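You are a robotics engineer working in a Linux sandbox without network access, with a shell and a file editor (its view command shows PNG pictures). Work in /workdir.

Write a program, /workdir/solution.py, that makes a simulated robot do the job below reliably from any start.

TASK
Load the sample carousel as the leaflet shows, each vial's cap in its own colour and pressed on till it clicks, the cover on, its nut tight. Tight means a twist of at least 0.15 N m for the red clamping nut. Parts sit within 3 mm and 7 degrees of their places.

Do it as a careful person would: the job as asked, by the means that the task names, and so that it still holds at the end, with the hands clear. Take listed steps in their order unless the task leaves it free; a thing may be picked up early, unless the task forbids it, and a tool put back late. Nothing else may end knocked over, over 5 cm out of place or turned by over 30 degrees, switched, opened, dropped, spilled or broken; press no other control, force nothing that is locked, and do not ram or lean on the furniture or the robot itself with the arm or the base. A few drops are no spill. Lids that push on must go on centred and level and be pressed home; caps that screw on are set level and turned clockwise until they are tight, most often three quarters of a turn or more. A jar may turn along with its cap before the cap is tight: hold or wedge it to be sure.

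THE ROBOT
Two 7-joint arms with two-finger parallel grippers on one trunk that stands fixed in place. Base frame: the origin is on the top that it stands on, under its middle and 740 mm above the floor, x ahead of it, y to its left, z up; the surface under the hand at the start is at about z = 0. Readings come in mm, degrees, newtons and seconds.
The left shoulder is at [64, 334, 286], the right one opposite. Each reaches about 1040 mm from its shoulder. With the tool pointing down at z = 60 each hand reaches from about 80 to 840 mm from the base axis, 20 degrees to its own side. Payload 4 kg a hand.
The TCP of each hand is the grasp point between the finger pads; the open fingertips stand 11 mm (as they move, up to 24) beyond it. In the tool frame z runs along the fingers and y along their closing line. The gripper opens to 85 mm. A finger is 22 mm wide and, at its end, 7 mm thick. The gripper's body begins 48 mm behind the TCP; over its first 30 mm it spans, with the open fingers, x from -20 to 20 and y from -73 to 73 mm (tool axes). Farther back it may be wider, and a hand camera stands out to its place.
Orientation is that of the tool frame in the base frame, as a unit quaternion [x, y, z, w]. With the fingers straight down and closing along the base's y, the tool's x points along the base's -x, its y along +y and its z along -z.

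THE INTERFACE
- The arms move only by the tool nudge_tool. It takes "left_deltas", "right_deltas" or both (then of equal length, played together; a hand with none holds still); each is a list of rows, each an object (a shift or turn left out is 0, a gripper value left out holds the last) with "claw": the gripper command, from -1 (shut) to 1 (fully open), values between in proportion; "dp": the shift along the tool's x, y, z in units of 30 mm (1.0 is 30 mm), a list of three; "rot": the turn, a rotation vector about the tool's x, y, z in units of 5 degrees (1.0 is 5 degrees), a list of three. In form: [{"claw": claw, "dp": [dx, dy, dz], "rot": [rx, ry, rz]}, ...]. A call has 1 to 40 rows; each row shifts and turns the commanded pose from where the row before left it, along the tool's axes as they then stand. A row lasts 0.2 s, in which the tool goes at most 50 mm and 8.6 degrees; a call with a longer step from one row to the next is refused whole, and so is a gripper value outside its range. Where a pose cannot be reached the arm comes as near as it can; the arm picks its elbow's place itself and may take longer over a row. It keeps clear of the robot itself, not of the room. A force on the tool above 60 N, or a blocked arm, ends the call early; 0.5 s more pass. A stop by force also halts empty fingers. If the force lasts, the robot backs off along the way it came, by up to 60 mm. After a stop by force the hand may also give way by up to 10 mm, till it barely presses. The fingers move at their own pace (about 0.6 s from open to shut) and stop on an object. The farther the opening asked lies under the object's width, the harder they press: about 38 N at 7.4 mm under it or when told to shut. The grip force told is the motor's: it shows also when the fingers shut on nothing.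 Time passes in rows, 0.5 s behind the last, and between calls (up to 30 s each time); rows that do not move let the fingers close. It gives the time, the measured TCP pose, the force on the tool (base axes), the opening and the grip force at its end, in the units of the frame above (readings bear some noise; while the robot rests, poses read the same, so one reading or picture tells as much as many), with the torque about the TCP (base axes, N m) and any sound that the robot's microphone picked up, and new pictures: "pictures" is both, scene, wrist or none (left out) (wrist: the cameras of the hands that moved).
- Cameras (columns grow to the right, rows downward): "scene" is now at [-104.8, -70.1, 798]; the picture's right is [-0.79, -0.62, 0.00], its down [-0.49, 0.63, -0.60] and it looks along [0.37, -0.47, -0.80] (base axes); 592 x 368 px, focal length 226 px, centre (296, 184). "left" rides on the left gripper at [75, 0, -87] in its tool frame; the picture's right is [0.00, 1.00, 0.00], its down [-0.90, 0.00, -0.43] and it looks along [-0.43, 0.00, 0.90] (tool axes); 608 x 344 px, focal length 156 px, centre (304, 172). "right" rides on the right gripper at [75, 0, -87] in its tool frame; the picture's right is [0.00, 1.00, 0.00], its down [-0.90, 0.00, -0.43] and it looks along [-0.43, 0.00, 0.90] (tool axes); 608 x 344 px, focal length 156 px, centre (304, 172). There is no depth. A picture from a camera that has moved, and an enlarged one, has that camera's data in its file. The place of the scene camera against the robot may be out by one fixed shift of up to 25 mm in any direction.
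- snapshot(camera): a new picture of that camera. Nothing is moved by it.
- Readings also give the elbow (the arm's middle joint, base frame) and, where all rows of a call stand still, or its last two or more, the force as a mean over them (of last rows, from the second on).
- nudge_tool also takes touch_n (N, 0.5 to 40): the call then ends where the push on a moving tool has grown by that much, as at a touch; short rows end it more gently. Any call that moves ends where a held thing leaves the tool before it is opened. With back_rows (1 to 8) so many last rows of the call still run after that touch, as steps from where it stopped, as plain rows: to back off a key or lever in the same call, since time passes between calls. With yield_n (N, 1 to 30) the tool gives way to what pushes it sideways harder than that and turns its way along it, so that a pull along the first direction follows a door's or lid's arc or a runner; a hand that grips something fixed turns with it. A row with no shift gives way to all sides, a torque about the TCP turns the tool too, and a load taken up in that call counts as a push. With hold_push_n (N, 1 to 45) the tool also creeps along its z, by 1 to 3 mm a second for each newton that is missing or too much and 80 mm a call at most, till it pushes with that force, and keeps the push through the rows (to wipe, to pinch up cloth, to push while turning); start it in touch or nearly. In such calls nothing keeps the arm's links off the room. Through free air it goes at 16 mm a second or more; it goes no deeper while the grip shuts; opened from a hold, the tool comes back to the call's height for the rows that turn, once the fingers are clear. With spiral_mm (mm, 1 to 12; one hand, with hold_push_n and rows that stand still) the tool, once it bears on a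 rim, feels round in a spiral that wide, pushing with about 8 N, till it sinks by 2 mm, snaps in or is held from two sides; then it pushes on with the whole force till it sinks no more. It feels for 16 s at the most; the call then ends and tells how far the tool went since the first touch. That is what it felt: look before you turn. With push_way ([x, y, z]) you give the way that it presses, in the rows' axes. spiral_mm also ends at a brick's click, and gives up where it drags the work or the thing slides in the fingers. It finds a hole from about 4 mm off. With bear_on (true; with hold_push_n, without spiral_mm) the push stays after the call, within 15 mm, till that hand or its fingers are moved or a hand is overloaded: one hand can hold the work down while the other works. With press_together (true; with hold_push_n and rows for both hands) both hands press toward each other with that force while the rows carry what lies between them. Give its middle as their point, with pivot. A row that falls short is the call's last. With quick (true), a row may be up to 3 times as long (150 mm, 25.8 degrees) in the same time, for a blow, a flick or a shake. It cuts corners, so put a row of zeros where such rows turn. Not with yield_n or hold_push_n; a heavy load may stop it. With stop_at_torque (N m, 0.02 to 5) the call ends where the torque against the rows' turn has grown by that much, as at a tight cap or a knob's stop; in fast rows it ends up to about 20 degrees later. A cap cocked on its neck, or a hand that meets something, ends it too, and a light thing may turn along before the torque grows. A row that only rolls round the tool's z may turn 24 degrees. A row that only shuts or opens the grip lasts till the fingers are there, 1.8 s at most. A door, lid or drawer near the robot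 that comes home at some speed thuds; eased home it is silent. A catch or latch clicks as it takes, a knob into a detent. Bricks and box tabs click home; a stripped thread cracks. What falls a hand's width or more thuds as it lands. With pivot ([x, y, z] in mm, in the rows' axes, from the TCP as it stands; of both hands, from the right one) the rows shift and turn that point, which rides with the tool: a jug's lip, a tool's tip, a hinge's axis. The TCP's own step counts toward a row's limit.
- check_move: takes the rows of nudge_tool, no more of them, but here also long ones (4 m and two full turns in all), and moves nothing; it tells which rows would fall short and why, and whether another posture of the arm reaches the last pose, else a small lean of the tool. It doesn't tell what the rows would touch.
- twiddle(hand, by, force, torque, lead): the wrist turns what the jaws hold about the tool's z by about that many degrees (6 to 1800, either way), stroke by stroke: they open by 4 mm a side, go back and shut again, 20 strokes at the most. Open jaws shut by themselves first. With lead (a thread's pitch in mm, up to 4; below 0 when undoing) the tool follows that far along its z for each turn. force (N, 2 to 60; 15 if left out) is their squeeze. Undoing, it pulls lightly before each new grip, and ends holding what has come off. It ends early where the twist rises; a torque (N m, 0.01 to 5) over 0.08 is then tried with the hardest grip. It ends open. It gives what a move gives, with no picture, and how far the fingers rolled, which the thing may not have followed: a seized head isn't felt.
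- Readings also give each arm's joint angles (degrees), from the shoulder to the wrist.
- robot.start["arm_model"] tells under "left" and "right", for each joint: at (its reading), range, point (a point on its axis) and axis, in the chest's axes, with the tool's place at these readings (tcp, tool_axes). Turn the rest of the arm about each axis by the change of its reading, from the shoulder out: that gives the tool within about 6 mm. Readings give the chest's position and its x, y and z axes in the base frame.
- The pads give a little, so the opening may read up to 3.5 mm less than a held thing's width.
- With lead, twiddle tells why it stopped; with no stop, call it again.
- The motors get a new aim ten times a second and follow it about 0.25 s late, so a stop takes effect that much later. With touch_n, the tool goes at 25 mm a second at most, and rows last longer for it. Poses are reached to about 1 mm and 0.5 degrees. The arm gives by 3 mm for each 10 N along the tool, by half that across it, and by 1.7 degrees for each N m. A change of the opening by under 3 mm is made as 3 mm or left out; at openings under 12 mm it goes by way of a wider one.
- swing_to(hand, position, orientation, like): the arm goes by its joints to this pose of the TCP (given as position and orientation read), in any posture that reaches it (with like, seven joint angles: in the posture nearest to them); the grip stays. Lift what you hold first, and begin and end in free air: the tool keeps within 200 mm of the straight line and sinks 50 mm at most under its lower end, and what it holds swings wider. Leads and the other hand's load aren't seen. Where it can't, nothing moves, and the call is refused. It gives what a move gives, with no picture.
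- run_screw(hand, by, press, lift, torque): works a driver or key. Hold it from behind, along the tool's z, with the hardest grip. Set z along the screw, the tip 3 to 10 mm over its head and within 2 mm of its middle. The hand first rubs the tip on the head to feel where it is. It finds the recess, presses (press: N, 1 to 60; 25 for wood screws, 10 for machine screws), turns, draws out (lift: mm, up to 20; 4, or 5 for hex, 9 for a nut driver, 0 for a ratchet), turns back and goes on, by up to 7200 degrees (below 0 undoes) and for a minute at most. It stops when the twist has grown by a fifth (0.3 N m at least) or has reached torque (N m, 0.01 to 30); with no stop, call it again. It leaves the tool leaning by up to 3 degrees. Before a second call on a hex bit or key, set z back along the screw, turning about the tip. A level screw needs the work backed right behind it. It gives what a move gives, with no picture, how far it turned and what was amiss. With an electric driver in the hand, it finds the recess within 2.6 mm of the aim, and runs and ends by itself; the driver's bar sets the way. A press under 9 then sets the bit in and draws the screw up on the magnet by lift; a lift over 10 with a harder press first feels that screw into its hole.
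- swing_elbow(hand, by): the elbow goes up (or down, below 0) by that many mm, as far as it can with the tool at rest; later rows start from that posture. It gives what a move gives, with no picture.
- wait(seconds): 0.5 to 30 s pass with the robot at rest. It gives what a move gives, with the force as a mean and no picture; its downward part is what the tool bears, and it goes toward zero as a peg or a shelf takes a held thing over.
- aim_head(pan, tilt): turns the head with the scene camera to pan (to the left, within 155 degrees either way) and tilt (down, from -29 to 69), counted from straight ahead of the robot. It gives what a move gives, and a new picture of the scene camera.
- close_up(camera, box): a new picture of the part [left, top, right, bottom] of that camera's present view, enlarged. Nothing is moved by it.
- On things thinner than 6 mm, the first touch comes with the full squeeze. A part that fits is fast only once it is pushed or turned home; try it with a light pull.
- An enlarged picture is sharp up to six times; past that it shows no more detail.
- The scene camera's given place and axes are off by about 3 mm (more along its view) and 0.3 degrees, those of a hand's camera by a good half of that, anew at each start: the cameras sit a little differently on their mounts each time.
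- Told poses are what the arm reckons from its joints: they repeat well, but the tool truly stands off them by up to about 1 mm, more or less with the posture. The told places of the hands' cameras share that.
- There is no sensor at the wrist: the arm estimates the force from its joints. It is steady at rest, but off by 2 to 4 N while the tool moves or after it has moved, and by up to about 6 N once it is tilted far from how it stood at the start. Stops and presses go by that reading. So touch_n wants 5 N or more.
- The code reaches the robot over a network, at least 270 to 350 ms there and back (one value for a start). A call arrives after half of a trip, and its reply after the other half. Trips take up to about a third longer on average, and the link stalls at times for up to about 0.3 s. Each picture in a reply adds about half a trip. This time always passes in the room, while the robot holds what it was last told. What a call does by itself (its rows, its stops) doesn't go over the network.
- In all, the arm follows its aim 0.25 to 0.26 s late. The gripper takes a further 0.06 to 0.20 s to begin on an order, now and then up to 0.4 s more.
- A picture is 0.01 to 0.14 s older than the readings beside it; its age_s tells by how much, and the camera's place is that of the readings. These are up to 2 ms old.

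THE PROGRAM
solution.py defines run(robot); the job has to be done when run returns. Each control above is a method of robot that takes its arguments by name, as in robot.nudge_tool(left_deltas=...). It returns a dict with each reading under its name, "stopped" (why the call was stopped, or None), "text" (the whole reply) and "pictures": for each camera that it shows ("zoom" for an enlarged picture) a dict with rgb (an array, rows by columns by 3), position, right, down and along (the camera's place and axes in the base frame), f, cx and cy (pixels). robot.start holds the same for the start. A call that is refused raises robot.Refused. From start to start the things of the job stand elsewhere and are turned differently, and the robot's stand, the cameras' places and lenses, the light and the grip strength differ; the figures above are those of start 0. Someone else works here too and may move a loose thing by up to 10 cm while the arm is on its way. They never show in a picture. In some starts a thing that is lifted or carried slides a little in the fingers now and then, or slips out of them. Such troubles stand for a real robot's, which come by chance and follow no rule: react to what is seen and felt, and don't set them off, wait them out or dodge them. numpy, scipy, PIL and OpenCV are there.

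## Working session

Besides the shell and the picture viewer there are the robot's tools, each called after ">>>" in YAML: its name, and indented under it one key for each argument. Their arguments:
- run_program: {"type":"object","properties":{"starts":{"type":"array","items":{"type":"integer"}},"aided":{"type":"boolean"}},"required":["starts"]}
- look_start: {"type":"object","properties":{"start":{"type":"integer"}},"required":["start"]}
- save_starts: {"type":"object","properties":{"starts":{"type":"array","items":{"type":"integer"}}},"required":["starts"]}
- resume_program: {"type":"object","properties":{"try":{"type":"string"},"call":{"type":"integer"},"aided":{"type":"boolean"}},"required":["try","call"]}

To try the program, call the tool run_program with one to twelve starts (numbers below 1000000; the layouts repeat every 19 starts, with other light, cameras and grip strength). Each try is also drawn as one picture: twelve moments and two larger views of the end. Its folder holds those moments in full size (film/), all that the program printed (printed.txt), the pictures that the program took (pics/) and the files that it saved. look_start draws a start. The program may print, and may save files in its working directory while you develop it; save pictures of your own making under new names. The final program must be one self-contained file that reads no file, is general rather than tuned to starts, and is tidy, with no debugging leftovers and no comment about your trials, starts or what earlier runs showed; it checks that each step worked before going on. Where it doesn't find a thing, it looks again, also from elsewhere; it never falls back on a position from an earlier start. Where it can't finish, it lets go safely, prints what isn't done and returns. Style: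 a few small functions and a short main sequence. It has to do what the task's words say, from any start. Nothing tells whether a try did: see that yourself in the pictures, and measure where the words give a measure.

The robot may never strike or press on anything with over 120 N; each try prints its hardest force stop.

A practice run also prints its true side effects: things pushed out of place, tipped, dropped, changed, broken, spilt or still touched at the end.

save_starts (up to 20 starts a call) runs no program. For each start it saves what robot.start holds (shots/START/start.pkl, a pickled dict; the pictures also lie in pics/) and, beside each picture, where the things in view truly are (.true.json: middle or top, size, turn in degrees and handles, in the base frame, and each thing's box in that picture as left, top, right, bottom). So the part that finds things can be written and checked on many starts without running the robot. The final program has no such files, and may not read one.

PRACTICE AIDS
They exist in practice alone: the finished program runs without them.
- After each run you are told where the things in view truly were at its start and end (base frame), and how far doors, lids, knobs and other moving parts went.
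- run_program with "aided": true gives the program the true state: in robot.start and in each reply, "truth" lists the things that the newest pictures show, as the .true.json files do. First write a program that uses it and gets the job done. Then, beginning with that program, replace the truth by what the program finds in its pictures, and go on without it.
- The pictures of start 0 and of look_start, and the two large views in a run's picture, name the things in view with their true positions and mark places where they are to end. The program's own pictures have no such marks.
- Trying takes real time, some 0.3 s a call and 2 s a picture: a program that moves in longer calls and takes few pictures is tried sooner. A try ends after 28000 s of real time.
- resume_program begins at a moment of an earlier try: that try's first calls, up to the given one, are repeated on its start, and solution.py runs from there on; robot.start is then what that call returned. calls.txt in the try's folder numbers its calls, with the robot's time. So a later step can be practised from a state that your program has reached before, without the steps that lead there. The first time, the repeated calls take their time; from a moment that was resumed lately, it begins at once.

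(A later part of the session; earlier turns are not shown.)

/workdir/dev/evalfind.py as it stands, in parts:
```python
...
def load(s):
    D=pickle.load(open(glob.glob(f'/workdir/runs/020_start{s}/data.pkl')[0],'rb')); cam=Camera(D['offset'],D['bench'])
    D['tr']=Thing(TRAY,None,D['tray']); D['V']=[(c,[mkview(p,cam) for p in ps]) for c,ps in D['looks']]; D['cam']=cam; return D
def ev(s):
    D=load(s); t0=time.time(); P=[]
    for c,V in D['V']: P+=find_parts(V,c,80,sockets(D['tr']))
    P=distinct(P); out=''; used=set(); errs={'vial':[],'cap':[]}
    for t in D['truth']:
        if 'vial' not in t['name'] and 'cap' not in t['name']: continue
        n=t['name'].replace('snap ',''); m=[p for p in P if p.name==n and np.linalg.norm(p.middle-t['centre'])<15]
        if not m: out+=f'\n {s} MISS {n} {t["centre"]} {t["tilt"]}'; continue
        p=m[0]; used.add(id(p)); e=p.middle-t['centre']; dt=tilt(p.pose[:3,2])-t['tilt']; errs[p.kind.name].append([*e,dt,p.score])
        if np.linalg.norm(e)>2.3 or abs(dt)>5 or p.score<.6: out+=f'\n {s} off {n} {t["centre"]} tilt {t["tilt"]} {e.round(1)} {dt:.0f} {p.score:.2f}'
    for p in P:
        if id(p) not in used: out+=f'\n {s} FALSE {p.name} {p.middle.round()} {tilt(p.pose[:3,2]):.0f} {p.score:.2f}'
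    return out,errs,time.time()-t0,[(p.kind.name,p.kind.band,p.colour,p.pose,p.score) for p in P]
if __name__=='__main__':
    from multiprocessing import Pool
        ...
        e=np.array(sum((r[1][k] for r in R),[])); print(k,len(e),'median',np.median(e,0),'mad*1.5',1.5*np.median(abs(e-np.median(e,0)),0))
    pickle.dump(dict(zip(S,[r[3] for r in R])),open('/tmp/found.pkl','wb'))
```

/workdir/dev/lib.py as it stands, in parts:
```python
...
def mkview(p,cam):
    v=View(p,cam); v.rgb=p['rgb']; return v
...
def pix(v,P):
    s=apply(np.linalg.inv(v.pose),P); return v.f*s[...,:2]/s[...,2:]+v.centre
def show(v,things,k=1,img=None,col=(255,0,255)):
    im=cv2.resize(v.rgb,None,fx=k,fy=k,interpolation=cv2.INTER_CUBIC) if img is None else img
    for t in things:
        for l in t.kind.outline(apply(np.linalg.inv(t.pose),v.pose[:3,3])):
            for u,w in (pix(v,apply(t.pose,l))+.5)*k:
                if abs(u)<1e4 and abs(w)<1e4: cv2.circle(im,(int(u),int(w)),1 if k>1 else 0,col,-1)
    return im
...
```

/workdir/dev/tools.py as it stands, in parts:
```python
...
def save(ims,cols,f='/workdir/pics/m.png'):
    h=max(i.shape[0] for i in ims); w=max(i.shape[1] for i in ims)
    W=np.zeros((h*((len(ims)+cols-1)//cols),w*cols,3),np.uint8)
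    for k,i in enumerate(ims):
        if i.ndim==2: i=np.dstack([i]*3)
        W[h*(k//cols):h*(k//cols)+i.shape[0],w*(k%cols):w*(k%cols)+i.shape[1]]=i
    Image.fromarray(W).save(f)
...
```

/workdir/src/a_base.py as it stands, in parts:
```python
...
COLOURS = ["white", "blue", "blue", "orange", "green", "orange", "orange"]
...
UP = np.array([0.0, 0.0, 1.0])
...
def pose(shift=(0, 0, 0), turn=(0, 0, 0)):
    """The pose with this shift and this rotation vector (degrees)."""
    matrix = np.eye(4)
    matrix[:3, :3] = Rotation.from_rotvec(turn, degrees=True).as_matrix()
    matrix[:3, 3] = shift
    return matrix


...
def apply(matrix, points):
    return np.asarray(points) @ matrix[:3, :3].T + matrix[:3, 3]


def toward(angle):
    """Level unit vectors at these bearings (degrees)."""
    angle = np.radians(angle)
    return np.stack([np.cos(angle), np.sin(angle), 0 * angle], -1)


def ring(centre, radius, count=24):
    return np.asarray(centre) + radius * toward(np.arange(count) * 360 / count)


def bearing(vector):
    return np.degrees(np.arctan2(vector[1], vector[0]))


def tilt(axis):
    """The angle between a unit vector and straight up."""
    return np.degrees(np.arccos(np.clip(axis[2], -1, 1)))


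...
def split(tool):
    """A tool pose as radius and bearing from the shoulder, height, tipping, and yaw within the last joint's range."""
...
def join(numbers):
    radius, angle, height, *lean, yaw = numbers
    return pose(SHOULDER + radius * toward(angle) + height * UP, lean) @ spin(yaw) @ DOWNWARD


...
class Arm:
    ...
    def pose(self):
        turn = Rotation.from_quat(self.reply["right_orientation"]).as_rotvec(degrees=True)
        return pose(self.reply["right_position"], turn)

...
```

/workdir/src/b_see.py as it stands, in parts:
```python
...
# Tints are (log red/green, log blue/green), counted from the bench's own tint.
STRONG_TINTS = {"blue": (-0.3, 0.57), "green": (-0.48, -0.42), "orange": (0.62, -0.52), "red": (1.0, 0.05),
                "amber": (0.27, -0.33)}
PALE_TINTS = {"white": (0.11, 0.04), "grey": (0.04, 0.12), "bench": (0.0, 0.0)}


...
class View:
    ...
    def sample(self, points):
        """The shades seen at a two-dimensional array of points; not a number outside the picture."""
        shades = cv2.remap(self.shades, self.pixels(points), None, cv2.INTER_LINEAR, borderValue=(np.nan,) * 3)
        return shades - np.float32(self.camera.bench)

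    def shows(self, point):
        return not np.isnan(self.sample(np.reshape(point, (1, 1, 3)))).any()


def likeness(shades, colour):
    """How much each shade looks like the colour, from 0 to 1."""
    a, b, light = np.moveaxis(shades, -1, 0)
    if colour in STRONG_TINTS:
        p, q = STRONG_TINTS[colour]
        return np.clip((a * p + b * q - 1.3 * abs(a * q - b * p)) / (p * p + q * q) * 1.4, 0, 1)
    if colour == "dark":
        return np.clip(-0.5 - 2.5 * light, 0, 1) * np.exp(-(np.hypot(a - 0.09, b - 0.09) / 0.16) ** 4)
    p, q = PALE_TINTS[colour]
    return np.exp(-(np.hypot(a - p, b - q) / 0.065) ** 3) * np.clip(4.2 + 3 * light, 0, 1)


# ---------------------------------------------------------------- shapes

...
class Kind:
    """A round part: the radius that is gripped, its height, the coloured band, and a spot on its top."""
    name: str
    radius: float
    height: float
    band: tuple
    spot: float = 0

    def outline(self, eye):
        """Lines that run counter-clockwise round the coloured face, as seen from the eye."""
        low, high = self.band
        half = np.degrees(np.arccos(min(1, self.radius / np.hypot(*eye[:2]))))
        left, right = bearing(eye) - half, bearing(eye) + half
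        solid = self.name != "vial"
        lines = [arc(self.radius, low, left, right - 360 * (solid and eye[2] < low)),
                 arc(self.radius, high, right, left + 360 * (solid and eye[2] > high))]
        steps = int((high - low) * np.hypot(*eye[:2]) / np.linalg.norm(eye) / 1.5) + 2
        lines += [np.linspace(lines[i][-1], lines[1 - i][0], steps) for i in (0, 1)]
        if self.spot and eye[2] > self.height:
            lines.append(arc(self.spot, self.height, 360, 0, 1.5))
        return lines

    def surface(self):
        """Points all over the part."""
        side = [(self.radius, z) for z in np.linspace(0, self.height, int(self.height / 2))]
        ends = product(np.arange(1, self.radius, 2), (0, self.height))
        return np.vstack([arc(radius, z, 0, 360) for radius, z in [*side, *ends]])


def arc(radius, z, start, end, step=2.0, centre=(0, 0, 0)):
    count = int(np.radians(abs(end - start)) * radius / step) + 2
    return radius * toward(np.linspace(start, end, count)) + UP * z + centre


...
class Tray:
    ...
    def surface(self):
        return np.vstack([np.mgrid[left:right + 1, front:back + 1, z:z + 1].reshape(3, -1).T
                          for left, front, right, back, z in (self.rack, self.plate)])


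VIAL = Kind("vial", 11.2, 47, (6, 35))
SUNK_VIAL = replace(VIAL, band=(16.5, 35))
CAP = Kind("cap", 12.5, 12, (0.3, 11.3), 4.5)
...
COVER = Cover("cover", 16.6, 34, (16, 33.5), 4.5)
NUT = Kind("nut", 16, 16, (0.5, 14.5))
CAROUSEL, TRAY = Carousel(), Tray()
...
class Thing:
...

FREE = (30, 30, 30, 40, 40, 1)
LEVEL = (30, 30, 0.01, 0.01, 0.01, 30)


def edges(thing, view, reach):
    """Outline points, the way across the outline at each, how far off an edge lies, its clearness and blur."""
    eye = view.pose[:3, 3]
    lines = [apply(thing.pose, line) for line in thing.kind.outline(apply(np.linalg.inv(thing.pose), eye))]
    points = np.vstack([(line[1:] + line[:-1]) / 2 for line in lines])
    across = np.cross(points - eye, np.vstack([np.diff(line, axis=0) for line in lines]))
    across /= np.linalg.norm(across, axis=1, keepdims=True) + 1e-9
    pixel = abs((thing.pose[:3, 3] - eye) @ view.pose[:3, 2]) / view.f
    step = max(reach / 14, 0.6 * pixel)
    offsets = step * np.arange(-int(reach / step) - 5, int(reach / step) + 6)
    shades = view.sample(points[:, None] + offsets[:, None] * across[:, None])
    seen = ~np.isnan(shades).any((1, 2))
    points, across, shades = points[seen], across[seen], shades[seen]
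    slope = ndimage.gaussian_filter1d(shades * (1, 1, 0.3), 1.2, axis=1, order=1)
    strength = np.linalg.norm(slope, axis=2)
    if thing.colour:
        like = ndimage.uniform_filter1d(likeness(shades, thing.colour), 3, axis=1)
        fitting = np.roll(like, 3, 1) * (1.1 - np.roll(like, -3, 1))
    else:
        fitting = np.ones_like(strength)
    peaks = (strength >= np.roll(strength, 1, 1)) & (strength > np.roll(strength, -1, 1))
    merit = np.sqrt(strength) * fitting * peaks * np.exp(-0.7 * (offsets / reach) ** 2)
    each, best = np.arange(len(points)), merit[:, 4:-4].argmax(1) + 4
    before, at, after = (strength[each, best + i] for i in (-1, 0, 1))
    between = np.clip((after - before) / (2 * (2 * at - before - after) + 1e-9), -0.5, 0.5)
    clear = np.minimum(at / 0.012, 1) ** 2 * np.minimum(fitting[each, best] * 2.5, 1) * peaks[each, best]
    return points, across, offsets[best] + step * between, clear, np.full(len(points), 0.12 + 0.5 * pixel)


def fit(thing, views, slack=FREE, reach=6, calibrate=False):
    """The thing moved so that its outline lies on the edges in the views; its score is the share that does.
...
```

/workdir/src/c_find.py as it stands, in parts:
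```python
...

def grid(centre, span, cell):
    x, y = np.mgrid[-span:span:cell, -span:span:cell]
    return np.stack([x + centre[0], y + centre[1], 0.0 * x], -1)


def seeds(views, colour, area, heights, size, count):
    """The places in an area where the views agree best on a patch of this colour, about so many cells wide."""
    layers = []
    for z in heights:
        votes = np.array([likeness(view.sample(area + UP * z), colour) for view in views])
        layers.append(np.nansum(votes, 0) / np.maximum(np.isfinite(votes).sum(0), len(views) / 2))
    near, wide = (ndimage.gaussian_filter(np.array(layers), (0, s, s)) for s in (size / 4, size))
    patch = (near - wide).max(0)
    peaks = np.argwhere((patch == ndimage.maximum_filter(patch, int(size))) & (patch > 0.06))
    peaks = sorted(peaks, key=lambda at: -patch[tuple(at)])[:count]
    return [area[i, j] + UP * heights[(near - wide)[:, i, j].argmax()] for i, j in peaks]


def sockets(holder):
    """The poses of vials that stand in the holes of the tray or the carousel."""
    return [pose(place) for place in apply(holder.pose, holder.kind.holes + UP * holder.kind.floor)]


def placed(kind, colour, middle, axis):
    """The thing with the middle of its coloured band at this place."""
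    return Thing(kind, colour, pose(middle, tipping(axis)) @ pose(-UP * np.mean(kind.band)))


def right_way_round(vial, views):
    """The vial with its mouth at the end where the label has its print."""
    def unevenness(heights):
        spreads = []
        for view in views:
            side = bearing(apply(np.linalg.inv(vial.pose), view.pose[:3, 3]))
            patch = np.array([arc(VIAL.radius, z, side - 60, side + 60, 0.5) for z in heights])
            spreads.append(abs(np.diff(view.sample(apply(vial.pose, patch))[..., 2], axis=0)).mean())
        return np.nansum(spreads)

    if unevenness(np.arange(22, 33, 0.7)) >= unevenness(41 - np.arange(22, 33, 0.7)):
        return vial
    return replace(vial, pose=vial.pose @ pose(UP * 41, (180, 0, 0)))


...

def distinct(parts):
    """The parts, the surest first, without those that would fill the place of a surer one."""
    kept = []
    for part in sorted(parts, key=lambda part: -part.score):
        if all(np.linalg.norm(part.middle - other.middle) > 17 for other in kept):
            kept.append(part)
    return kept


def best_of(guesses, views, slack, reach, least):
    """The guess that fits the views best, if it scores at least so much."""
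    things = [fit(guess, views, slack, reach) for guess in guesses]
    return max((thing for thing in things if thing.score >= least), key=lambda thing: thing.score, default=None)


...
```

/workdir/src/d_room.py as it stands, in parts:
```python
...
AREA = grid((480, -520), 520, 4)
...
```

View /workdir/pics/m.png

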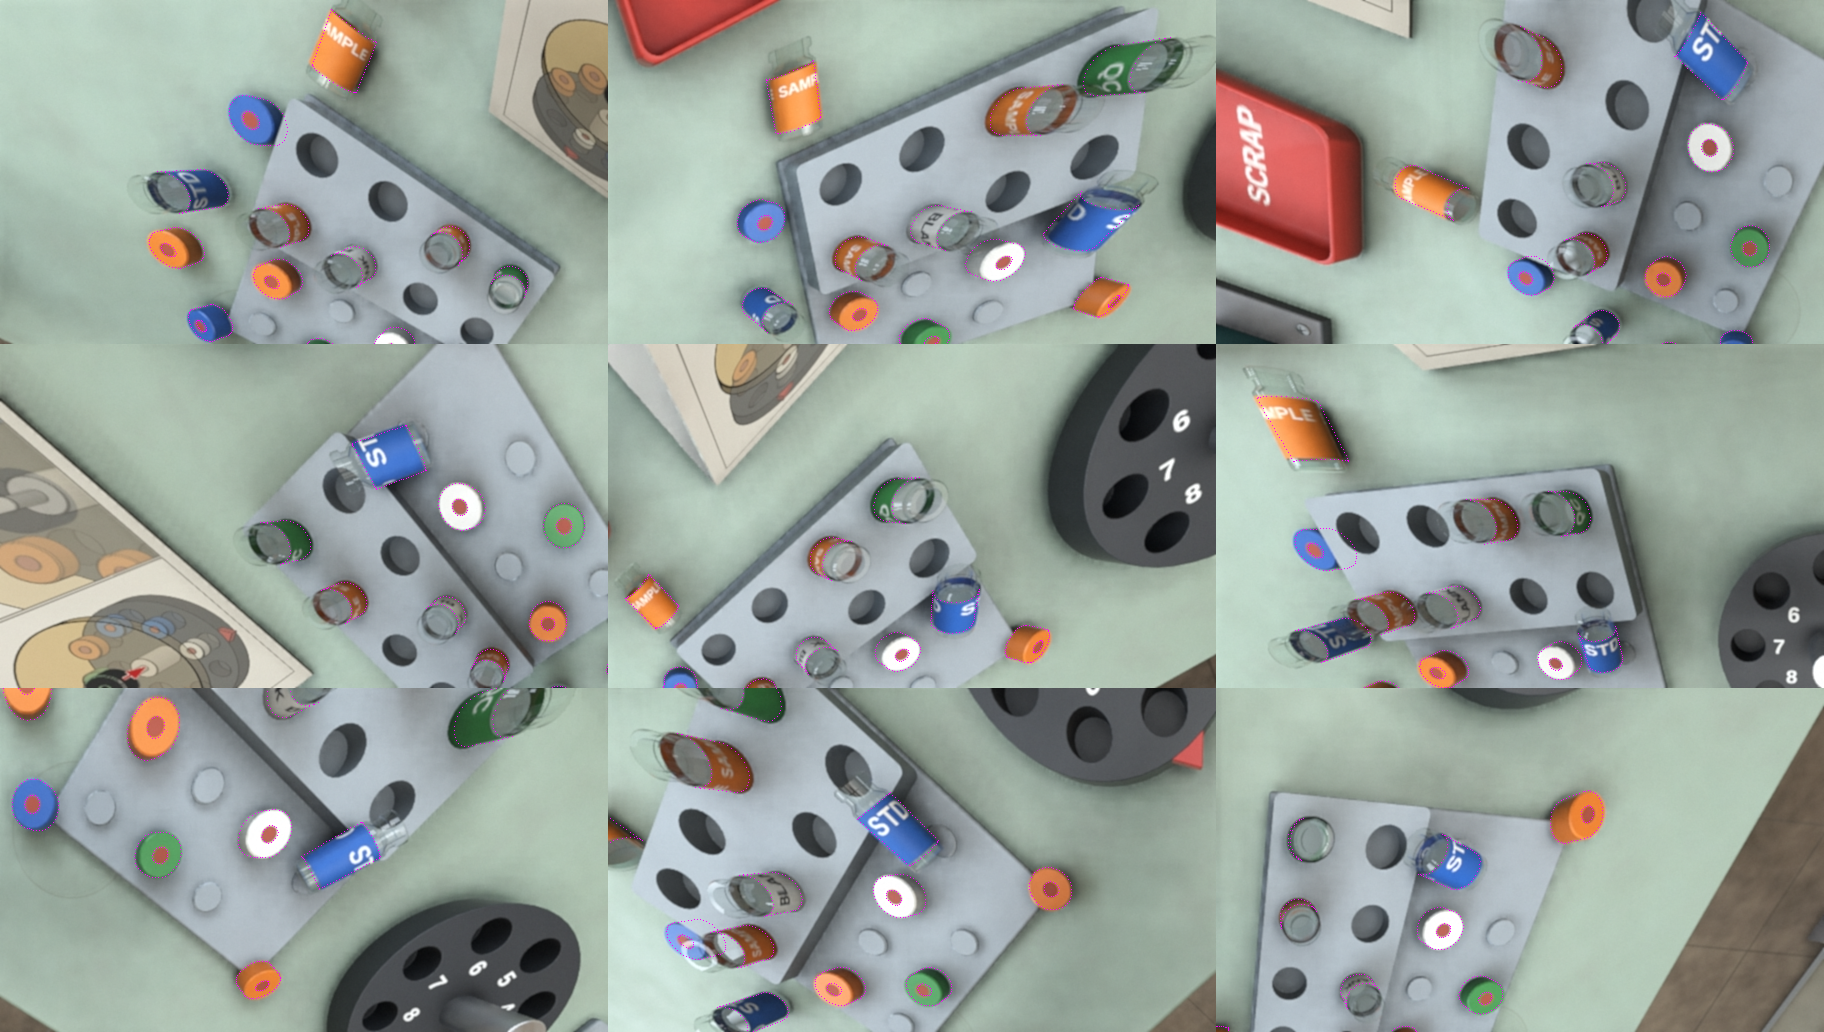

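```bash
cd /workdir && python - <<'E'
s=open('src/c_find.py').read()
i=s.index('def right_way_round'); j=s.index('def distinct')
s=s[:i]+'''def printed_end(vial, views):
    """Above zero if the label has its print toward the vial's mouth, as it should."""
    def unevenness(view, heights):
        side = bearing(apply(np.linalg.inv(vial.pose), view.pose[:3, 3]))
        patch = np.array([arc(VIAL.radius, z, side - 60, side + 60, 0.5) for z in heights])
        return abs(np.diff(view.sample(apply(vial.pose, patch))[..., 2], axis=0)).mean()

    heights = np.arange(22, 33, 0.7)
    return np.nansum([unevenness(view, heights) - unevenness(view, sum(VIAL.band) - heights) for view in views])


def closed_end(lid, views):
    """Above zero if a cap or the nut has its red middle at the top, as it should."""
    votes = []
    for view, (sign, z) in product(views, ((1, lid.kind.height), (-1, 0))):
        sight = apply(np.linalg.inv(lid.pose), view.pose[:3, 3])
        if sign * sight[2] > 0.3 * np.linalg.norm(sight):
            shades = view.sample(apply(lid.pose, ring(UP * z, 2.5))[None])
            votes.append(sign * (np.mean(likeness(shades, "red") * (shades[..., 2] > -1.1)) - 0.4))
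    return np.nansum(votes)


def right_way_round(thing, views):
    if thing.kind is SUNK_VIAL or (printed_end if thing.kind is VIAL else closed_end)(thing, views) >= 0:
        return thing
    return fit(replace(thing, pose=thing.pose @ pose(UP * sum(thing.kind.band), (180, 0, 0))), views, FREE, 3)


def plausibility(thing):
    """The score, less something for a thing that would float or be sunk in the bench."""
    lean = np.radians(tilt(thing.pose[:3, 2]))
    lowest = thing.middle[2] - abs(np.cos(lean)) * thing.kind.height / 2 - np.sin(lean) * thing.kind.radius
    return thing.score - 0.05 * max(0, -3 - lowest) - 0.03 * max(0, lowest - 22)


def identify(views, kinds, colour, seed, holes=()):
    """The kind and pose that explain the colour at the seed best: standing if that fits, else any way up."""
    found = [fit(Thing(kind, colour, pose([*seed[:2], 3])), views, FREE, 7) for kind in kinds]
    found += [fit(Thing(SUNK_VIAL, colour, hole), views, (1, 1, 0.2, 0.5, 0.5, 1), 3) for hole in holes
              if np.linalg.norm(hole[:2, 3] - seed[:2]) < 16]
    if not any(plausibility(thing) > (0.6 if thing.kind is SUNK_VIAL else 0.8) for thing in found):
        middle = np.array([*seed[:2], max(seed[2], 12)])
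        found += [fit(placed(kind, colour, middle, axis), views, FREE, 7) for kind in kinds
                  for axis in (UP, *toward(np.arange(0, 180, 30)))]
    thing = max(found, key=plausibility)
    if thing.kind is not VIAL or thing.middle[2] < 20 or tilt(thing.pose[:3, 2]) > 10:
        thing = right_way_round(thing, views)
    return replace(thing, score=plausibility(thing))


def find_parts(views, centre, span, holes):
    """The vials and caps round the centre, the surest first."""
    found = []
    for colour in dict.fromkeys(COLOURS):
        for seed in seeds(views, colour, grid(centre, span, 2), range(3, 40, 4), 10, 7):
            if all(part.score < 0.6 or np.linalg.norm((part.middle - seed)[:2]) > 18 for part in found):
                found.append(identify(views, (CAP, VIAL), colour, seed, holes))
                SEEDLOG.append((colour, STRENGTH[tuple(seed)], found[-1].score))  #dev
    return distinct(part for part in found if part.score > 0.45)


'''+s[j:]
s=s.replace('''    return [area[i, j] + UP''','''    STRENGTH.update({tuple(area[i, j] + UP * heights[(near - wide)[:, i, j].argmax()]): patch[i, j] for i, j in peaks})  #dev
    return [area[i, j] + UP''')
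s=s.replace('def grid(','STRENGTH, SEEDLOG = {}, []  #dev\ndef grid(')
open('src/c_find.py','w').write(s)
s=open('dev/evalfind.py').read()
s=s.replace("for p in P]\n","for p in P],SEEDLOG[:]\n").replace("D=load(s); t0","SEEDLOG.clear(); D=load(s); t0")
s+='''    Z=sum((r[4] for r in R),[])
    for c in dict.fromkeys(COLOURS):
        g=[a for k,a,b in Z if k==c and b>.55]; j=[a for k,a,b in Z if k==c and b<=.55]; print(c,len(g),np.percentile(g,[0,5,25,50]),len(j),np.percentile(j or [0],[25,50,75,95]))
'''
open('dev/evalfind.py','w').write(s)
E
OMP_NUM_THREADS=1 python dev/evalfind.py
```

```text
38 off white vial [377.0, -419.0, 30.0] tilt 0 [ 0.3  0.1 -0.6] 0 0.59
 43 off green vial [516.0, -410.0, 11.0] tilt 90 [ 1.6 -1.9 -1.6] 1 0.47
 43 FALSE white vial [ 590. -362.   10.] 91 0.46
 44 off green cap [247.0, -476.0, 6.0] tilt 0 [-0.3 -0.2 -0.9] 178 0.98
 44 FALSE white cap [ 588. -368.   18.] 89 0.46
 48 MISS white vial [282.0, -215.0, 24.0] 0
 48 FALSE blue vial [ 186. -414.   39.] 131 0.64
 49 MISS white vial [377.0, -419.0, 30.0] 0
 53 FALSE orange cap [ 445. -503.    8.] 104 0.50
9 lines; time 51.0
vial 54 median [-0.21  0.09 -0.58  0.23  0.72] mad*1.5 [0.51 0.42 0.03 0.23 0.06]
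cap 56 median [-0.16  0.   -0.31  1.22  0.98] mad*1.5 [0.41 0.29 0.59 1.05 0.01]
white 39 [0.14 0.27 0.35 0.41] 280 [0.1  0.15 0.22 0.37]
blue 126 [0.17 0.19 0.24 0.5 ] 82 [0.12 0.18 0.21 0.29]
orange 175 [0.08 0.19 0.36 0.55] 105 [0.1  0.18 0.24 0.33]
green 49 [0.16 0.19 0.22 0.51] 15 [0.16 0.2  0.24 0.65]
```

```bash
cd /workdir && cat > /tmp/a.py <<'E'
exec(open('/workdir/dev/evalfind.py').read().split("if __name__")[0])
F=pickle.load(open('/tmp/found.pkl','rb')); ims=[]
for s,c in ((43,(516,-410,11)),(44,(247,-476,6)),(49,(377,-419,30))):
    D=load(s); c=np.array(c,float)
    P=[Thing(replace(VIAL if k=='vial' else CAP,band=b),cc,p,sc) for k,b,cc,p,sc in F[s]]
    sp,V=min(D['V'],key=lambda a:np.linalg.norm(a[0]-c)); print(s,np.linalg.norm((sp-c)[:2]))
    for v in V:
        u,w=(2*pix(v,c)).astype(int); im=np.pad(show(v,P,2),((200,200),(200,200),(0,0))); ims.append(im[w+120:w+280,u+120:u+280])
        print('  ',v.sample(ring(c+6*UP,2.5)[None])[0].mean(0) if s==44 else np.median(v.sample(arc(11,0,bearing(v.pose[:3,3]-c)-50,bearing(v.pose[:3,3]-c)+50,1,c)[None])[0],0),end='')
    print()
save(ims,9)
E
OMP_NUM_THREADS=1 python /tmp/a.py
```

```text
43 1.9999694833532118
   [-0.4  -0.49 -1.15]   [-0.64 -0.5  -0.88]   [-0.5  -0.36 -0.36]
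44 4.123061216343885
   [ 0.7  -0.12 -0.51]   [ 0.72 -0.1  -0.52]   [ 0.71 -0.11 -0.55]
49 37.780693208286664
   [ 0.04  0.1  -0.13]   [ 0.09  0.05 -0.58]   [ 0.06  0.09 -0.52]
```

View /workdir/pics/m.png

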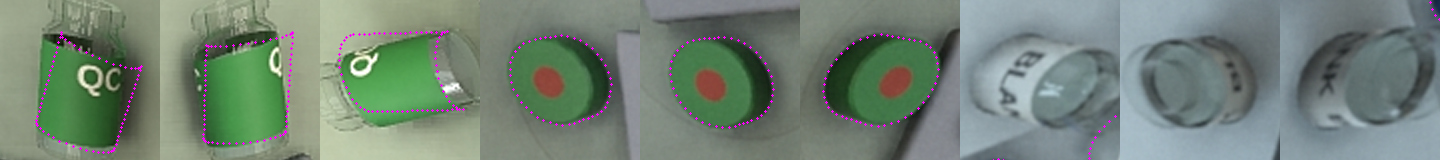

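```bash
cd /workdir && cat > /tmp/a.py <<'E'
exec(open('/workdir/dev/evalfind.py').read().split("if __name__")[0])
for s in (38,43,44,45,48,49,51,53):
    D=load(s); tr=D['tr']; R=[]; W=[]; B=[]
    wv=[t for t in D['truth'] if t['name']=='white vial'][0]; c=np.array(wv['centre']); wc=np.array([t for t in D['truth'] if t['name']=='white snap cap'][0]['centre']); C=[]
    for sp,V in D['V'][:4]:
        for v in V:
            sh=v.shades[::3,::3].reshape(-1,3)-v.camera.bench; b=np.zeros(3)
            for sd in (.09,.06,.05): b=np.median(sh[np.linalg.norm((sh-b)*(1,1,.08),axis=1)<sd],0)
            r=np.nanmedian(v.sample(apply(tr.pose,[(x,y,20) for x in range(-80,81,4) for y in (3,44,84)])[None])[0],0)
            a=bearing(v.pose[:3,3]-c); w=np.nanmedian(v.sample(np.array([arc(11,z,a-50,a+50,1,c) for z in (-3,0,3,6)])).reshape(-1,3),0)
            R.append(r); B.append(b); W.append(w); C.append(np.median(v.sample(ring(wc+6*UP,8)[None])[0],0))
    R,B,W,C=map(np.array,(R,B,W,C)); f=lambda X:f'{np.nanmean(X,0)}±{np.nanstd(X,0)}'
    print(s,'bench',f(B),'rack-b',f(R-B),'\n   white-b',f(W-B),'cap-b',f(C-B))
E
OMP_NUM_THREADS=1 python /tmp/a.py
```

```text
38 bench [-0.01  0.    0.01]±[0.   0.01 0.04] rack-b [ 0.04  0.11 -0.03]±[0.   0.01 0.04] 
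   white-b [ 0.09  0.05 -0.38]±[0.02 0.02 0.21] cap-b [0.12 0.06 0.31]±[0.01 0.01 0.03]
43 bench [-0.    0.    0.01]±[0.01 0.01 0.06] rack-b [ 0.05  0.11 -0.01]±[0.   0.   0.07] 
   white-b [ 0.09  0.02 -0.41]±[0.02 0.02 0.15] cap-b [0.07 0.07 0.36]±[0.01 0.02 0.09]
44 bench [-0.   -0.   -0.03]±[0.   0.01 0.05] rack-b [ 0.04  0.12 -0.02]±[0.   0.01 0.07] 
   white-b [ 0.1   0.05 -0.44]±[0.02 0.04 0.17] cap-b [0.1  0.04 0.35]±[0.01 0.02 0.12]
45 bench [-0.01  0.    0.02]±[0.   0.01 0.05] rack-b [ 0.04  0.11 -0.02]±[0.   0.   0.04] 
   white-b [ 0.09  0.06 -0.39]±[0.02 0.02 0.2 ] cap-b [0.09 0.06 0.34]±[0.01 0.01 0.06]
48 bench [-0.02  0.02  0.02]±[0.01 0.01 0.06] rack-b [ 0.05  0.1  -0.1 ]±[0.01 0.01 0.06] 
   white-b [ 0.06  0.01 -0.21]±[0.04 0.02 0.1 ] cap-b [0.09 0.06 0.31]±[0.01 0.01 0.09]
49 bench [-0.01  0.01  0.02]±[0.01 0.01 0.06] rack-b [ 0.04  0.11 -0.01]±[0.01 0.01 0.05] 
   white-b [ 0.08  0.07 -0.39]±[0.03 0.03 0.25] cap-b [0.1  0.07 0.34]±[0.01 0.01 0.04]
51 bench [-0.    0.    0.03]±[0.   0.01 0.05] rack-b [0.04 0.11 0.  ]±[0.   0.   0.06] 
   white-b [ 0.1   0.05 -0.34]±[0.02 0.03 0.14] cap-b [0.1  0.07 0.34]±[0.   0.01 0.06]
53 bench [-0.    0.    0.04]±[0.   0.   0.08] rack-b [0.04 0.11 0.  ]±[0.   0.   0.06] 
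   white-b [ 0.08  0.07 -0.44]±[0.02 0.02 0.18] cap-b [0.08 0.08 0.31]±[0.01 0.03 0.11]
```

```bash
cd /workdir && python - <<'E'
s=open('src/c_find.py').read()
i=s.index('def identify'); j=s.index('def distinct')
s=s[:i]+'''def identify(views, kinds, colour, seed):
    """The kind and pose that explain the colour at the seed best: standing if that fits, else any way up."""
    found = [fit(Thing(kind, colour, pose([*seed[:2], 3])), views, FREE, 7) for kind in kinds]
    if max(map(plausibility, found)) < 0.8:
        middle = np.array([*seed[:2], max(seed[2], 12)])
        found += [fit(placed(kind, colour, middle, axis), views, FREE, 7) for kind in kinds
                  for axis in (UP, *toward(np.arange(0, 180, 30)))]
    found = [fit(thing, views, FREE, 5) for thing in sorted(found, key=plausibility)[-2:]]
    thing = right_way_round(max(found, key=plausibility), views)
    return replace(thing, score=plausibility(thing))


def find_parts(views, centre, holes, possible):
    """The vials and caps round the centre, at places that are possible and that all the views show."""
    def in_sight(point):
        return np.linalg.norm((point - centre)[:2]) < 100 and all(view.shows(point) for view in views)

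    colours = list(dict.fromkeys(COLOURS))
    found = [best_of([Thing(SUNK_VIAL, colour, hole) for colour in colours], views, SEATED, 3, 0.5)
             for hole in holes if in_sight(apply(hole, 25 * UP))]
    found = [vial for vial in found if vial]
    for colour in colours:
        for seed in seeds(views, colour, grid(centre, 100, 2), range(3, 40, 4), 10, 8):
            new = all(part.score < 0.6 or np.linalg.norm((part.middle - seed)[:2]) > 18 for part in found)
            if new and in_sight(seed) and possible(seed):
                found.append(identify(views, (CAP, VIAL), colour, seed))
    return distinct(part for part in found if part.score > 0.5 and in_sight(part.middle))


'''+s[j:]
s=s.replace('''    if thing.kind is SUNK_VIAL or (printed_end if thing.kind is VIAL else closed_end)(thing, views) >= 0:
        return thing
''','''    if thing.kind is VIAL and thing.pose[2, 2] > 0.98 or (closed_end if thing.kind.solid else printed_end)(thing, views) >= 0:
        return thing
''')
s='\n'.join(l for l in s.split('\n') if not l.endswith('#dev'))
s=s.replace('''patch > 0.06''','''patch > 0.1''')
open('src/c_find.py','w').write(s)
s=open('src/b_see.py').read()
s=s.replace('''PALE_TINTS = {"white": (0.11, 0.04), "grey": (0.04, 0.12), "bench": (0.0, 0.0)}
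''','')
i=s.index('    if colour == "dark"'); j=s.index('# ---------------------------------------------------------------- shapes')
s=s[:i]+'''    if colour == "white":
        return np.clip(np.minimum.reduce([20 * (a - b) + 1.2, 16 * (a + b) - 0.7, 3.5 - 14 * a, 4 + 3 * light]), 0, 1)
    return np.exp(-(np.hypot(a, b) / 0.065) ** 3) * np.clip(4.2 + 3 * light, 0, 1)


'''+s[j:]
s=s.replace('"""How much each shade looks like the colour, from 0 to 1."""','"""How much each shade looks like the colour, or like the bench, from 0 to 1."""').replace('STRONG_TINTS','TINTS')
s=s.replace('''        solid = self.name != "vial"
''','').replace('(solid and','(self.solid and').replace('''    spot: float = 0
''','''    spot: float = 0
    solid: bool = True
''').replace('VIAL = Kind("vial", 11.2, 47, (6, 35))','VIAL = Kind("vial", 11.2, 47, (6, 35), solid=False)')
s=s.replace('''LEVEL = (30, 30, 0.01, 0.01, 0.01, 30)
''','''LEVEL = (30, 30, 0.01, 0.01, 0.01, 30)
SEATED = (1, 1, 0.2, 0.5, 0.5, 1)
''')
s=s.replace('''        return np.vstack([np.mgrid[left:right + 1, front:back + 1, z:z + 1].reshape(3, -1).T
                          for left, front, right, back, z in (self.rack, self.plate)])
''','''        studs = [arc(radius, 9.5, 0, 360, 1, -hole) for hole in self.holes for radius in (2, 4, 6, 7.5)]
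        return np.vstack(studs + [np.mgrid[left:right + 1, front:back + 1, z:z + 1].reshape(3, -1).T
                                  for left, front, right, back, z in (self.rack, self.plate)])
''')
open('src/b_see.py','w').write(s)
s=open('dev/evalfind.py').read()
s=s.replace(",SEEDLOG[:]","").replace("SEEDLOG.clear(); ","").replace("find_parts(V,c,80,sockets(D['tr']))","find_parts(V,c,sockets(D['tr']),lambda p:D['ground'][tuple(((p[:2]-AREA[0,0,:2]+2)/4).astype(int))]<10 and np.linalg.norm((p-D['carousel'][:3,3])[:2])>75)")
s=s[:s.index("    Z=sum")]
s+='''
'''
open('dev/evalfind.py','w').write(s)
E
OMP_NUM_THREADS=1 python dev/evalfind.py
cat > /tmp/a.py <<'E'
exec(open('/workdir/dev/evalfind.py').read().split("if __name__")[0])
ims=[]
for s in (38,43,44,45,48,49,51,53):
    D=load(s); V=[mkview(p,D['cam']) for p in D['nut'][1]]; n=identify(V,[NUT],'red',D['nut'][0][:3,3]+8*UP)
    o=[round(fit(replace(n,kind=Kind('nut',r,h,(0,h))),V,FREE,3).score,2) for r,h in ((16,14),(16,16),(16,18),(15.5,14),(15.5,16),(15.5,18))]
    print(s,n.pose[:3,3],tilt(n.pose[:,2]).round(),n.score.round(2),np.array(o))
    if s in (38,45,49,51):
      for v in V:
        u,w=(1.5*pix(v,n.middle)).astype(int); im=np.pad(show(v,[n],1.5),((200,200),(200,200),(0,0))); ims.append(im[w+110:w+290,u+110:u+290])
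# studs
D=load(51); V=D['V'][2][1]
for r in (6.5,7.5,8.5):
  print(r,[ (lambda t:(t.pose[2,3].round(1),t.score.round(2)))(fit(Thing(Kind('s',r,h,(0,h)),None,D['tray']@pose((-22.2,-21.8,6))),V,(2,2,1,.1,.1,1),2)) for h in (1.5,3,4.5)])
save(ims,6)
E
OMP_NUM_THREADS=1 python /tmp/a.py | sed 's/np.float64//g'
```

```text
43 off white vial [255.0, -406.0, 24.0] tilt 0 [-0.3  0.2 -2.5] 1 0.74
 43 MISS green vial [516.0, -410.0, 11.0] 90
 48 MISS white vial [282.0, -215.0, 24.0] 0
 49 MISS white vial [377.0, -419.0, 30.0] 0
 49 MISS white cap [374.0, -484.0, 12.0] 0
 51 off white vial [377.0, -419.0, 30.0] tilt 0 [ 0.2 -0.3 -0.5] 0 0.60
 53 off white cap [374.0, -484.0, 12.0] tilt 0 [-0.5 -0.1 -0.1] 5 0.96
7 lines; time 37.0
vial 53 median [-0.24  0.07 -0.59  0.26  0.72] mad*1.5 [0.53 0.39 0.03 0.26 0.06]
cap 55 median [-0.11 -0.02 -0.3   1.12  0.98] mad*1.5 [0.46 0.37 0.55 1.08 0.01]
38 [ 756.05 -868.38    7.14] 1.0 0.96 [0.96 0.82 0.53 0.98 0.94 0.68]
43 [ 721.39 -875.67    7.99] 1.0 0.93 [0.94 0.64 0.6  0.98 0.88 0.61]
44 [ 756.08 -848.32    6.86] 1.0 0.91 [0.9  0.83 0.59 0.94 0.91 0.7 ]
45 [ 736.35 -846.24    7.58] 1.0 0.94 [0.93 0.71 0.6  0.98 0.94 0.66]
48 [ 673.06 -779.67    7.29] 0.0 0.94 [0.93 0.71 0.56 0.99 0.94 0.72]
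49 [ 750.57 -875.63    4.67] 23.0 0.92 [0.92 0.81 0.61 0.96 0.92 0.69]
51 [ 777.33 -832.36    4.94] 21.0 0.95 [0.94 0.82 0.61 0.97 0.92 0.66]
53 [ 761.96 -852.73    1.85] 7.0 0.92 [0.92 0.81 0.56 0.96 0.88 0.7 ]
6.5 [((6.0), (0.4)), ((5.7), (0.43)), ((5.4), (0.45))]
7.5 [((6.1), (0.55)), ((6.1), (0.63)), ((6.7), (0.79))]
8.5 [((6.4), (0.77)), ((6.3), (0.72)), ((6.6), (0.6))]
```

View /workdir/pics/m.png

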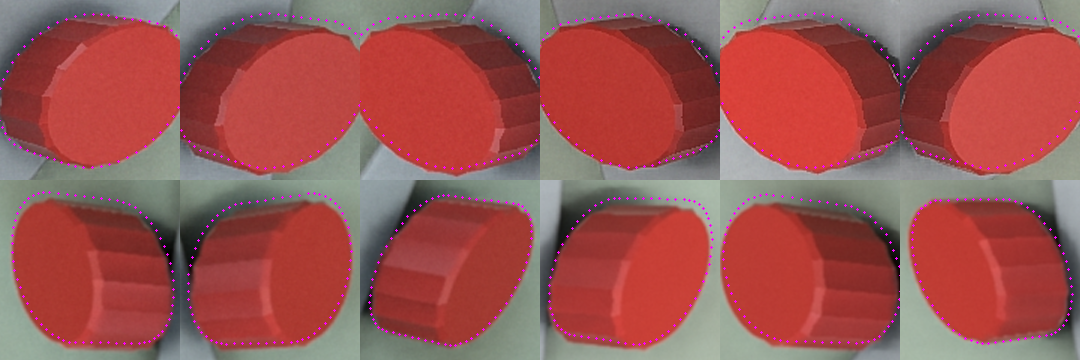

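```bash
cd /workdir && sed -i 's/NUT = Kind("nut", 16, 16, (0.5, 14.5))/NUT = Kind("nut", 15.6, 16, (0.8, 15.3))/; s/arc(radius, 9.5, 0, 360, 1, -hole) for hole in self.holes for radius in (2, 4, 6, 7.5)/arc(radius, 10, 0, 360, 1, -hole) for hole in self.holes for radius in (2, 4, 6, 8)/' src/b_see.py && cat > /tmp/a.py <<'E'
exec(open('/workdir/dev/evalfind.py').read().split("if __name__")[0])
ims=[]
for s,c,col in ((49,(374,-484,12),'white'),(49,(377,-419,30),'white'),(43,(516,-410,11),'green')):
    D=load(s); c=np.array(c,float); sp,V=min(D['V'],key=lambda a:np.linalg.norm(a[0]-c))
    S=seeds(V,col,grid(sp,100,2),range(3,40,4),10,8); near=[x for x in S if np.linalg.norm((x-c)[:2])<25]; print(s,len(S),near)
    for x in near: t=identify(V,(CAP,VIAL),col,x); print('   ',t.name,t.middle,tilt(t.pose[:,2]),t.score)
    if c[2]==30: print([fit(Thing(SUNK_VIAL,k,pose([*c[:2],6])),V,SEATED,3).score for k in ('white',None)])
    for v in V:
        u,w=(pix(v,c)).astype(int); L=np.uint8(255*likeness(v.shades-v.camera.bench,col)); 
        ims+=[np.pad(v.rgb,((200,200),(200,200),(0,0)))[w+120:w+280,u+120:u+280],np.pad(L,200)[w+120:w+280,u+120:u+280]]
save(ims,6)
E
OMP_NUM_THREADS=1 python /tmp/a.py | sed 's/np.float64//g'
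```

```text
49 8 [array([ 377.37, -494.99,   11.  ])]
    white vial [ 376.13 -497.32   34.76] 4.752284116783033 0.2508859865490566
49 8 [array([ 377.63, -425.22,   15.  ])]
    white vial [ 377.22 -418.05   28.91] 4.131207816608855 0.3852529708393213
[(0.485632625013609), (0.7530959485406777)]
43 1 [array([ 512., -412.,   15.])]
    green vial [ 517.3  -411.18   10.1 ] 90.77422372636747 0.4203575175854978
```

View /workdir/pics/m.png

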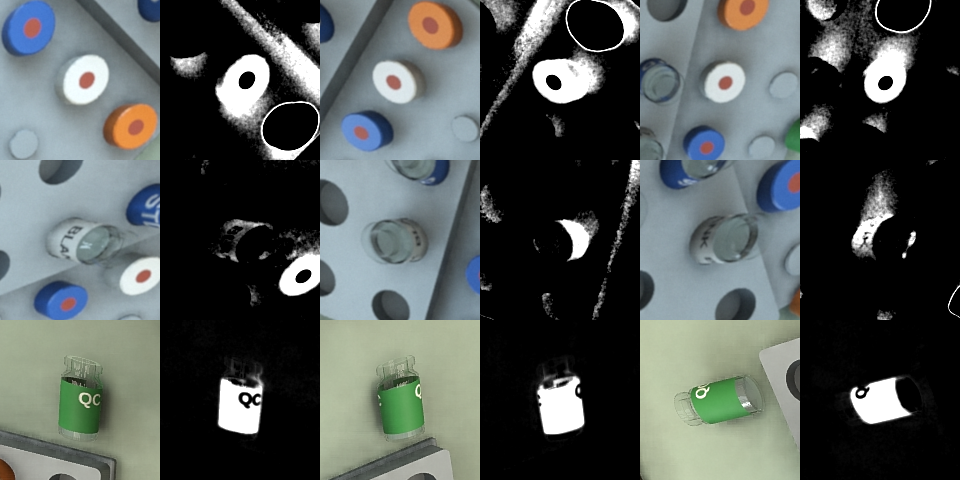

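```bash
cd /workdir && python - <<'E'
s=open('src/b_see.py').read()
s=s.replace('''        return np.clip(np.minimum.reduce([20 * (a - b) + 1.2, 16 * (a + b) - 0.7, 3.5 - 14 * a, 4 + 3 * light]), 0, 1)
''','''        label = np.minimum(20 * (a - b) + 1.2, 4 + 3 * light).clip(0, 0.6)
        return np.clip(np.minimum.reduce([np.maximum(label, 6 * light - 0.5), 16 * (a + b) - 0.7, 3.5 - 14 * a]), 0, 1)
''')
s=s.replace('''    if thing.colour:
        like = ndimage.uniform_filter1d(likeness(shades, thing.colour), 3, axis=1)
        fitting = np.roll(like, 3, 1) * (1.1 - np.roll(like, -3, 1))
    else:
        fitting = np.ones_like(strength)
''','''    fitting = np.ones_like(strength)
    if thing.colour in TINTS:
        like = ndimage.uniform_filter1d(likeness(shades, thing.colour), 3, axis=1)
        fitting = np.roll(like, 3, 1) * (1.1 - np.roll(like, -3, 1))
    elif thing.colour == "white":
        fitting = np.roll(np.clip(1.8 - 6 * np.linalg.norm(shades[..., :2] - 0.07, axis=2), 0.1, 1), 3, 1)
''')
open('src/b_see.py','w').write(s)
E
cat > /tmp/a.py <<'E'
exec(open('/workdir/dev/evalfind.py').read().split("if __name__")[0])
D=load(43); c=np.array((516,-410,11.)); sp,V=min(D['V'],key=lambda a:np.linalg.norm(a[0]-c)); ims=[]
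for a in range(0,180,15):
    t=fit(placed(VIAL,'green',np.array([512,-412,15.]),toward(a)),V,FREE,7); print(a,t.middle,round(bearing(t.pose[:,2])),round(tilt(t.pose[:,2])),round(t.score,2),end=' | ')
for v in V:
    t=fit(placed(VIAL,'green',np.array([514,-412,11.]),toward(42)),[v],(30,30,.1,40,40,40),5); print('\n',t.middle,round(bearing(t.pose[:,2])),round(tilt(t.pose[:,2])),round(t.score,2))
print([t for t in D['truth'] if t['name']=='green vial'])
E
OMP_NUM_THREADS=1 python /tmp/a.py | sed 's/np.float64//g'
```

```text
0 [ 517.14 -411.43   11.37] 2 83 0.23 | 15 [ 518.06 -410.89    9.61] 29 86 0.29 | 30 [ 517.67 -411.98    9.4 ] 31 91 0.47 | 45 [ 516.23 -409.58    8.64] 42 91 0.81 | 60 [ 514.54 -406.92    9.16] 58 87 0.32 | 75 [ 515.43 -407.82    9.81] 52 85 0.4 | 90 [ 511.64 -405.61   18.7 ] 78 50 0.34 | 105 [ 509.6  -409.11    9.35] 109 92 0.2 | 120 [ 509.91 -408.87   20.72] 127 108 0.26 | 135 [ 509.77 -405.65   14.92] 135 90 0.29 | 150 [ 507.9  -407.74   19.56] 162 66 0.25 | 165 [ 508.21 -407.27   18.73] 163 66 0.26 | 
 [ 518.06 -409.74   13.08] 38 85 0.92

 [ 516.49 -407.61   12.81] 45 86 0.76

 [ 516.22 -409.71    9.67] 42 93 0.88
[{'name': 'green vial', 'centre': [516.0, -410.0, 11.0], 'size': [22.0, 22.0, 47.0], 'yaw': -48.0, 'tilt': 90, 'foot_top_z': [-4.0, 26.0]}]
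```

```bash
cd /workdir && sed -i 's/FREE = (30, 30, 30, 40, 40, 1)/FREE = (30, 30, 30, 40, 40, 40)/' src/b_see.py && OMP_NUM_THREADS=1 python dev/evalfind.py
```

```text
38 FALSE white vial [ 440. -481.   29.] 0 0.63
 38 FALSE white vial [ 379. -355.   29.] 0 0.62
 38 FALSE white vial [ 410. -386.   29.] 0 0.59
 38 FALSE white cap [ 378. -339.   12.] 112 0.56
 38 FALSE white cap [ 351. -367.   13.] 122 0.53
 43 off white vial [255.0, -406.0, 24.0] tilt 0 [-0.4  0.2 -2.7] 0 0.95
 43 off green vial [516.0, -410.0, 11.0] tilt 90 [ 0.7  0.6 -2.1] 1 0.88
 43 FALSE white vial [ 378. -419.   29.] 0 0.59
 43 FALSE white vial [ 472. -449.   29.] 0 0.58
 43 FALSE white vial [ 439. -481.   29.] 0 0.58
 43 FALSE white vial [ 410. -386.   29.] 0 0.56
 43 FALSE white cap [ 345. -540.   11.] 94 0.51
 44 FALSE white vial [ 440. -419.   29.] 0 0.61
 44 FALSE white vial [ 439. -482.   29.] 0 0.60
 44 FALSE white vial [ 471. -450.   29.] 0 0.56
 45 FALSE white vial [ 439. -481.   29.] 0 0.62
 45 FALSE white vial [ 345. -388.   29.] 0 0.58
 45 FALSE white vial [ 409. -387.   29.] 0 0.57
 45 FALSE white cap [ 324. -404.   25.] 106 0.56
 48 FALSE white vial [ 299. -365.   29.] 0 0.58
 48 FALSE white vial [ 362. -427.   29.] 0 0.58
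 48 FALSE white vial [ 361. -442.   13.] 93 0.54
 49 FALSE white vial [ 378. -355.   29.] 0 0.59
 49 FALSE white vial [ 439. -481.   29.] 0 0.57
 49 FALSE white vial [ 409. -387.   29.] 0 0.57
 49 FALSE white vial [ 346. -388.   29.] 0 0.56
 51 FALSE white vial [ 439. -481.   29.] 0 0.59
 51 FALSE white vial [ 379. -356.   29.] 0 0.58
36 lines; time 37.0
vial 56 median [-0.15  0.09 -0.59  0.24  0.74] mad*1.5 [0.47 0.41 0.03 0.2  0.06]
cap 56 median [-0.11  0.   -0.29  1.09  0.98] mad*1.5 [0.45 0.32 0.57 1.02 0.01]
```

```bash
cd /workdir && cat > /tmp/a.py <<'E'
exec(open('/workdir/dev/evalfind.py').read().split("if __name__")[0])
F=pickle.load(open('/tmp/found.pkl','rb'))
for s in F:
    D=load(s); o=[]
    for k in ('vial','cap'): o.append(np.array(sorted([sc for kk,b,c,p,sc in F[s] if c=='white' and kk==k])[::-1][:3]))
    o.append(min(sc for kk,b,c,p,sc in F[s] if c!='white'))
    # interior brightness of each hole
    H=[]
    for h in sockets(D['tr']):
        c=h[:3,3]; sp,V=min(D['V'],key=lambda a:np.linalg.norm(a[0]-c)); occ=[t['name'][0] for t in D['truth'] if np.linalg.norm(np.array(t['centre'][:2])-c[:2])<5]
        H.append((occ+['-'])[0]+'%.2f'%np.nanmean([np.mean(v.sample(np.array([ring(c+14*UP,r,12) for r in (2,5,8)]))[...,2]) for v in V]))
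    print(s,*o,*H)
E
OMP_NUM_THREADS=1 python /tmp/a.py | sed 's/np.float64//g'
```

```text
38 [0.8  0.63 0.62] [0.97 0.56 0.53] 0.7049839868879234 o-0.46 --0.78 w-0.26 --0.74 b-0.68 o-0.61 --0.82 g-0.71
43 [0.95 0.59 0.58] [0.95 0.51] 0.6827815089269843 o-0.57 b-0.57 --0.74 --0.69 b-0.58 o-0.59 --0.72 --0.70
44 [0.77 0.61 0.6 ] [0.97] 0.7011618070422448 o-0.73 b-0.73 w-0.45 o-0.62 b-0.64 --0.72 --0.74 --0.71
45 [0.78 0.62 0.58] [0.97 0.56] 0.6485066513220469 --0.81 b-0.58 w-0.28 --0.70 b-0.69 o-0.62 --0.82 g-0.72
48 [0.94 0.58 0.58] [0.92] 0.7023539745525734 o-0.62 b-0.59 --0.83 o-0.50 b-0.77 o-0.62 --0.77 g-0.73
49 [0.83 0.59 0.57] [0.88] 0.6151126923874869 --0.83 --0.78 w-0.26 --0.74 b-0.56 o-0.57 --0.75 g-0.69
51 [0.78 0.59 0.58] [0.91] 0.6481553655205061 o-0.53 --0.72 w-0.27 --0.68 --0.75 o-0.54 --0.75 g-0.66
53 [0.73 0.61 0.58] [0.96 0.55 0.5 ] 0.6009852216748769 --0.72 --0.64 w-0.39 --0.63 b-0.65 o-0.63 o-0.26 g-0.76
```

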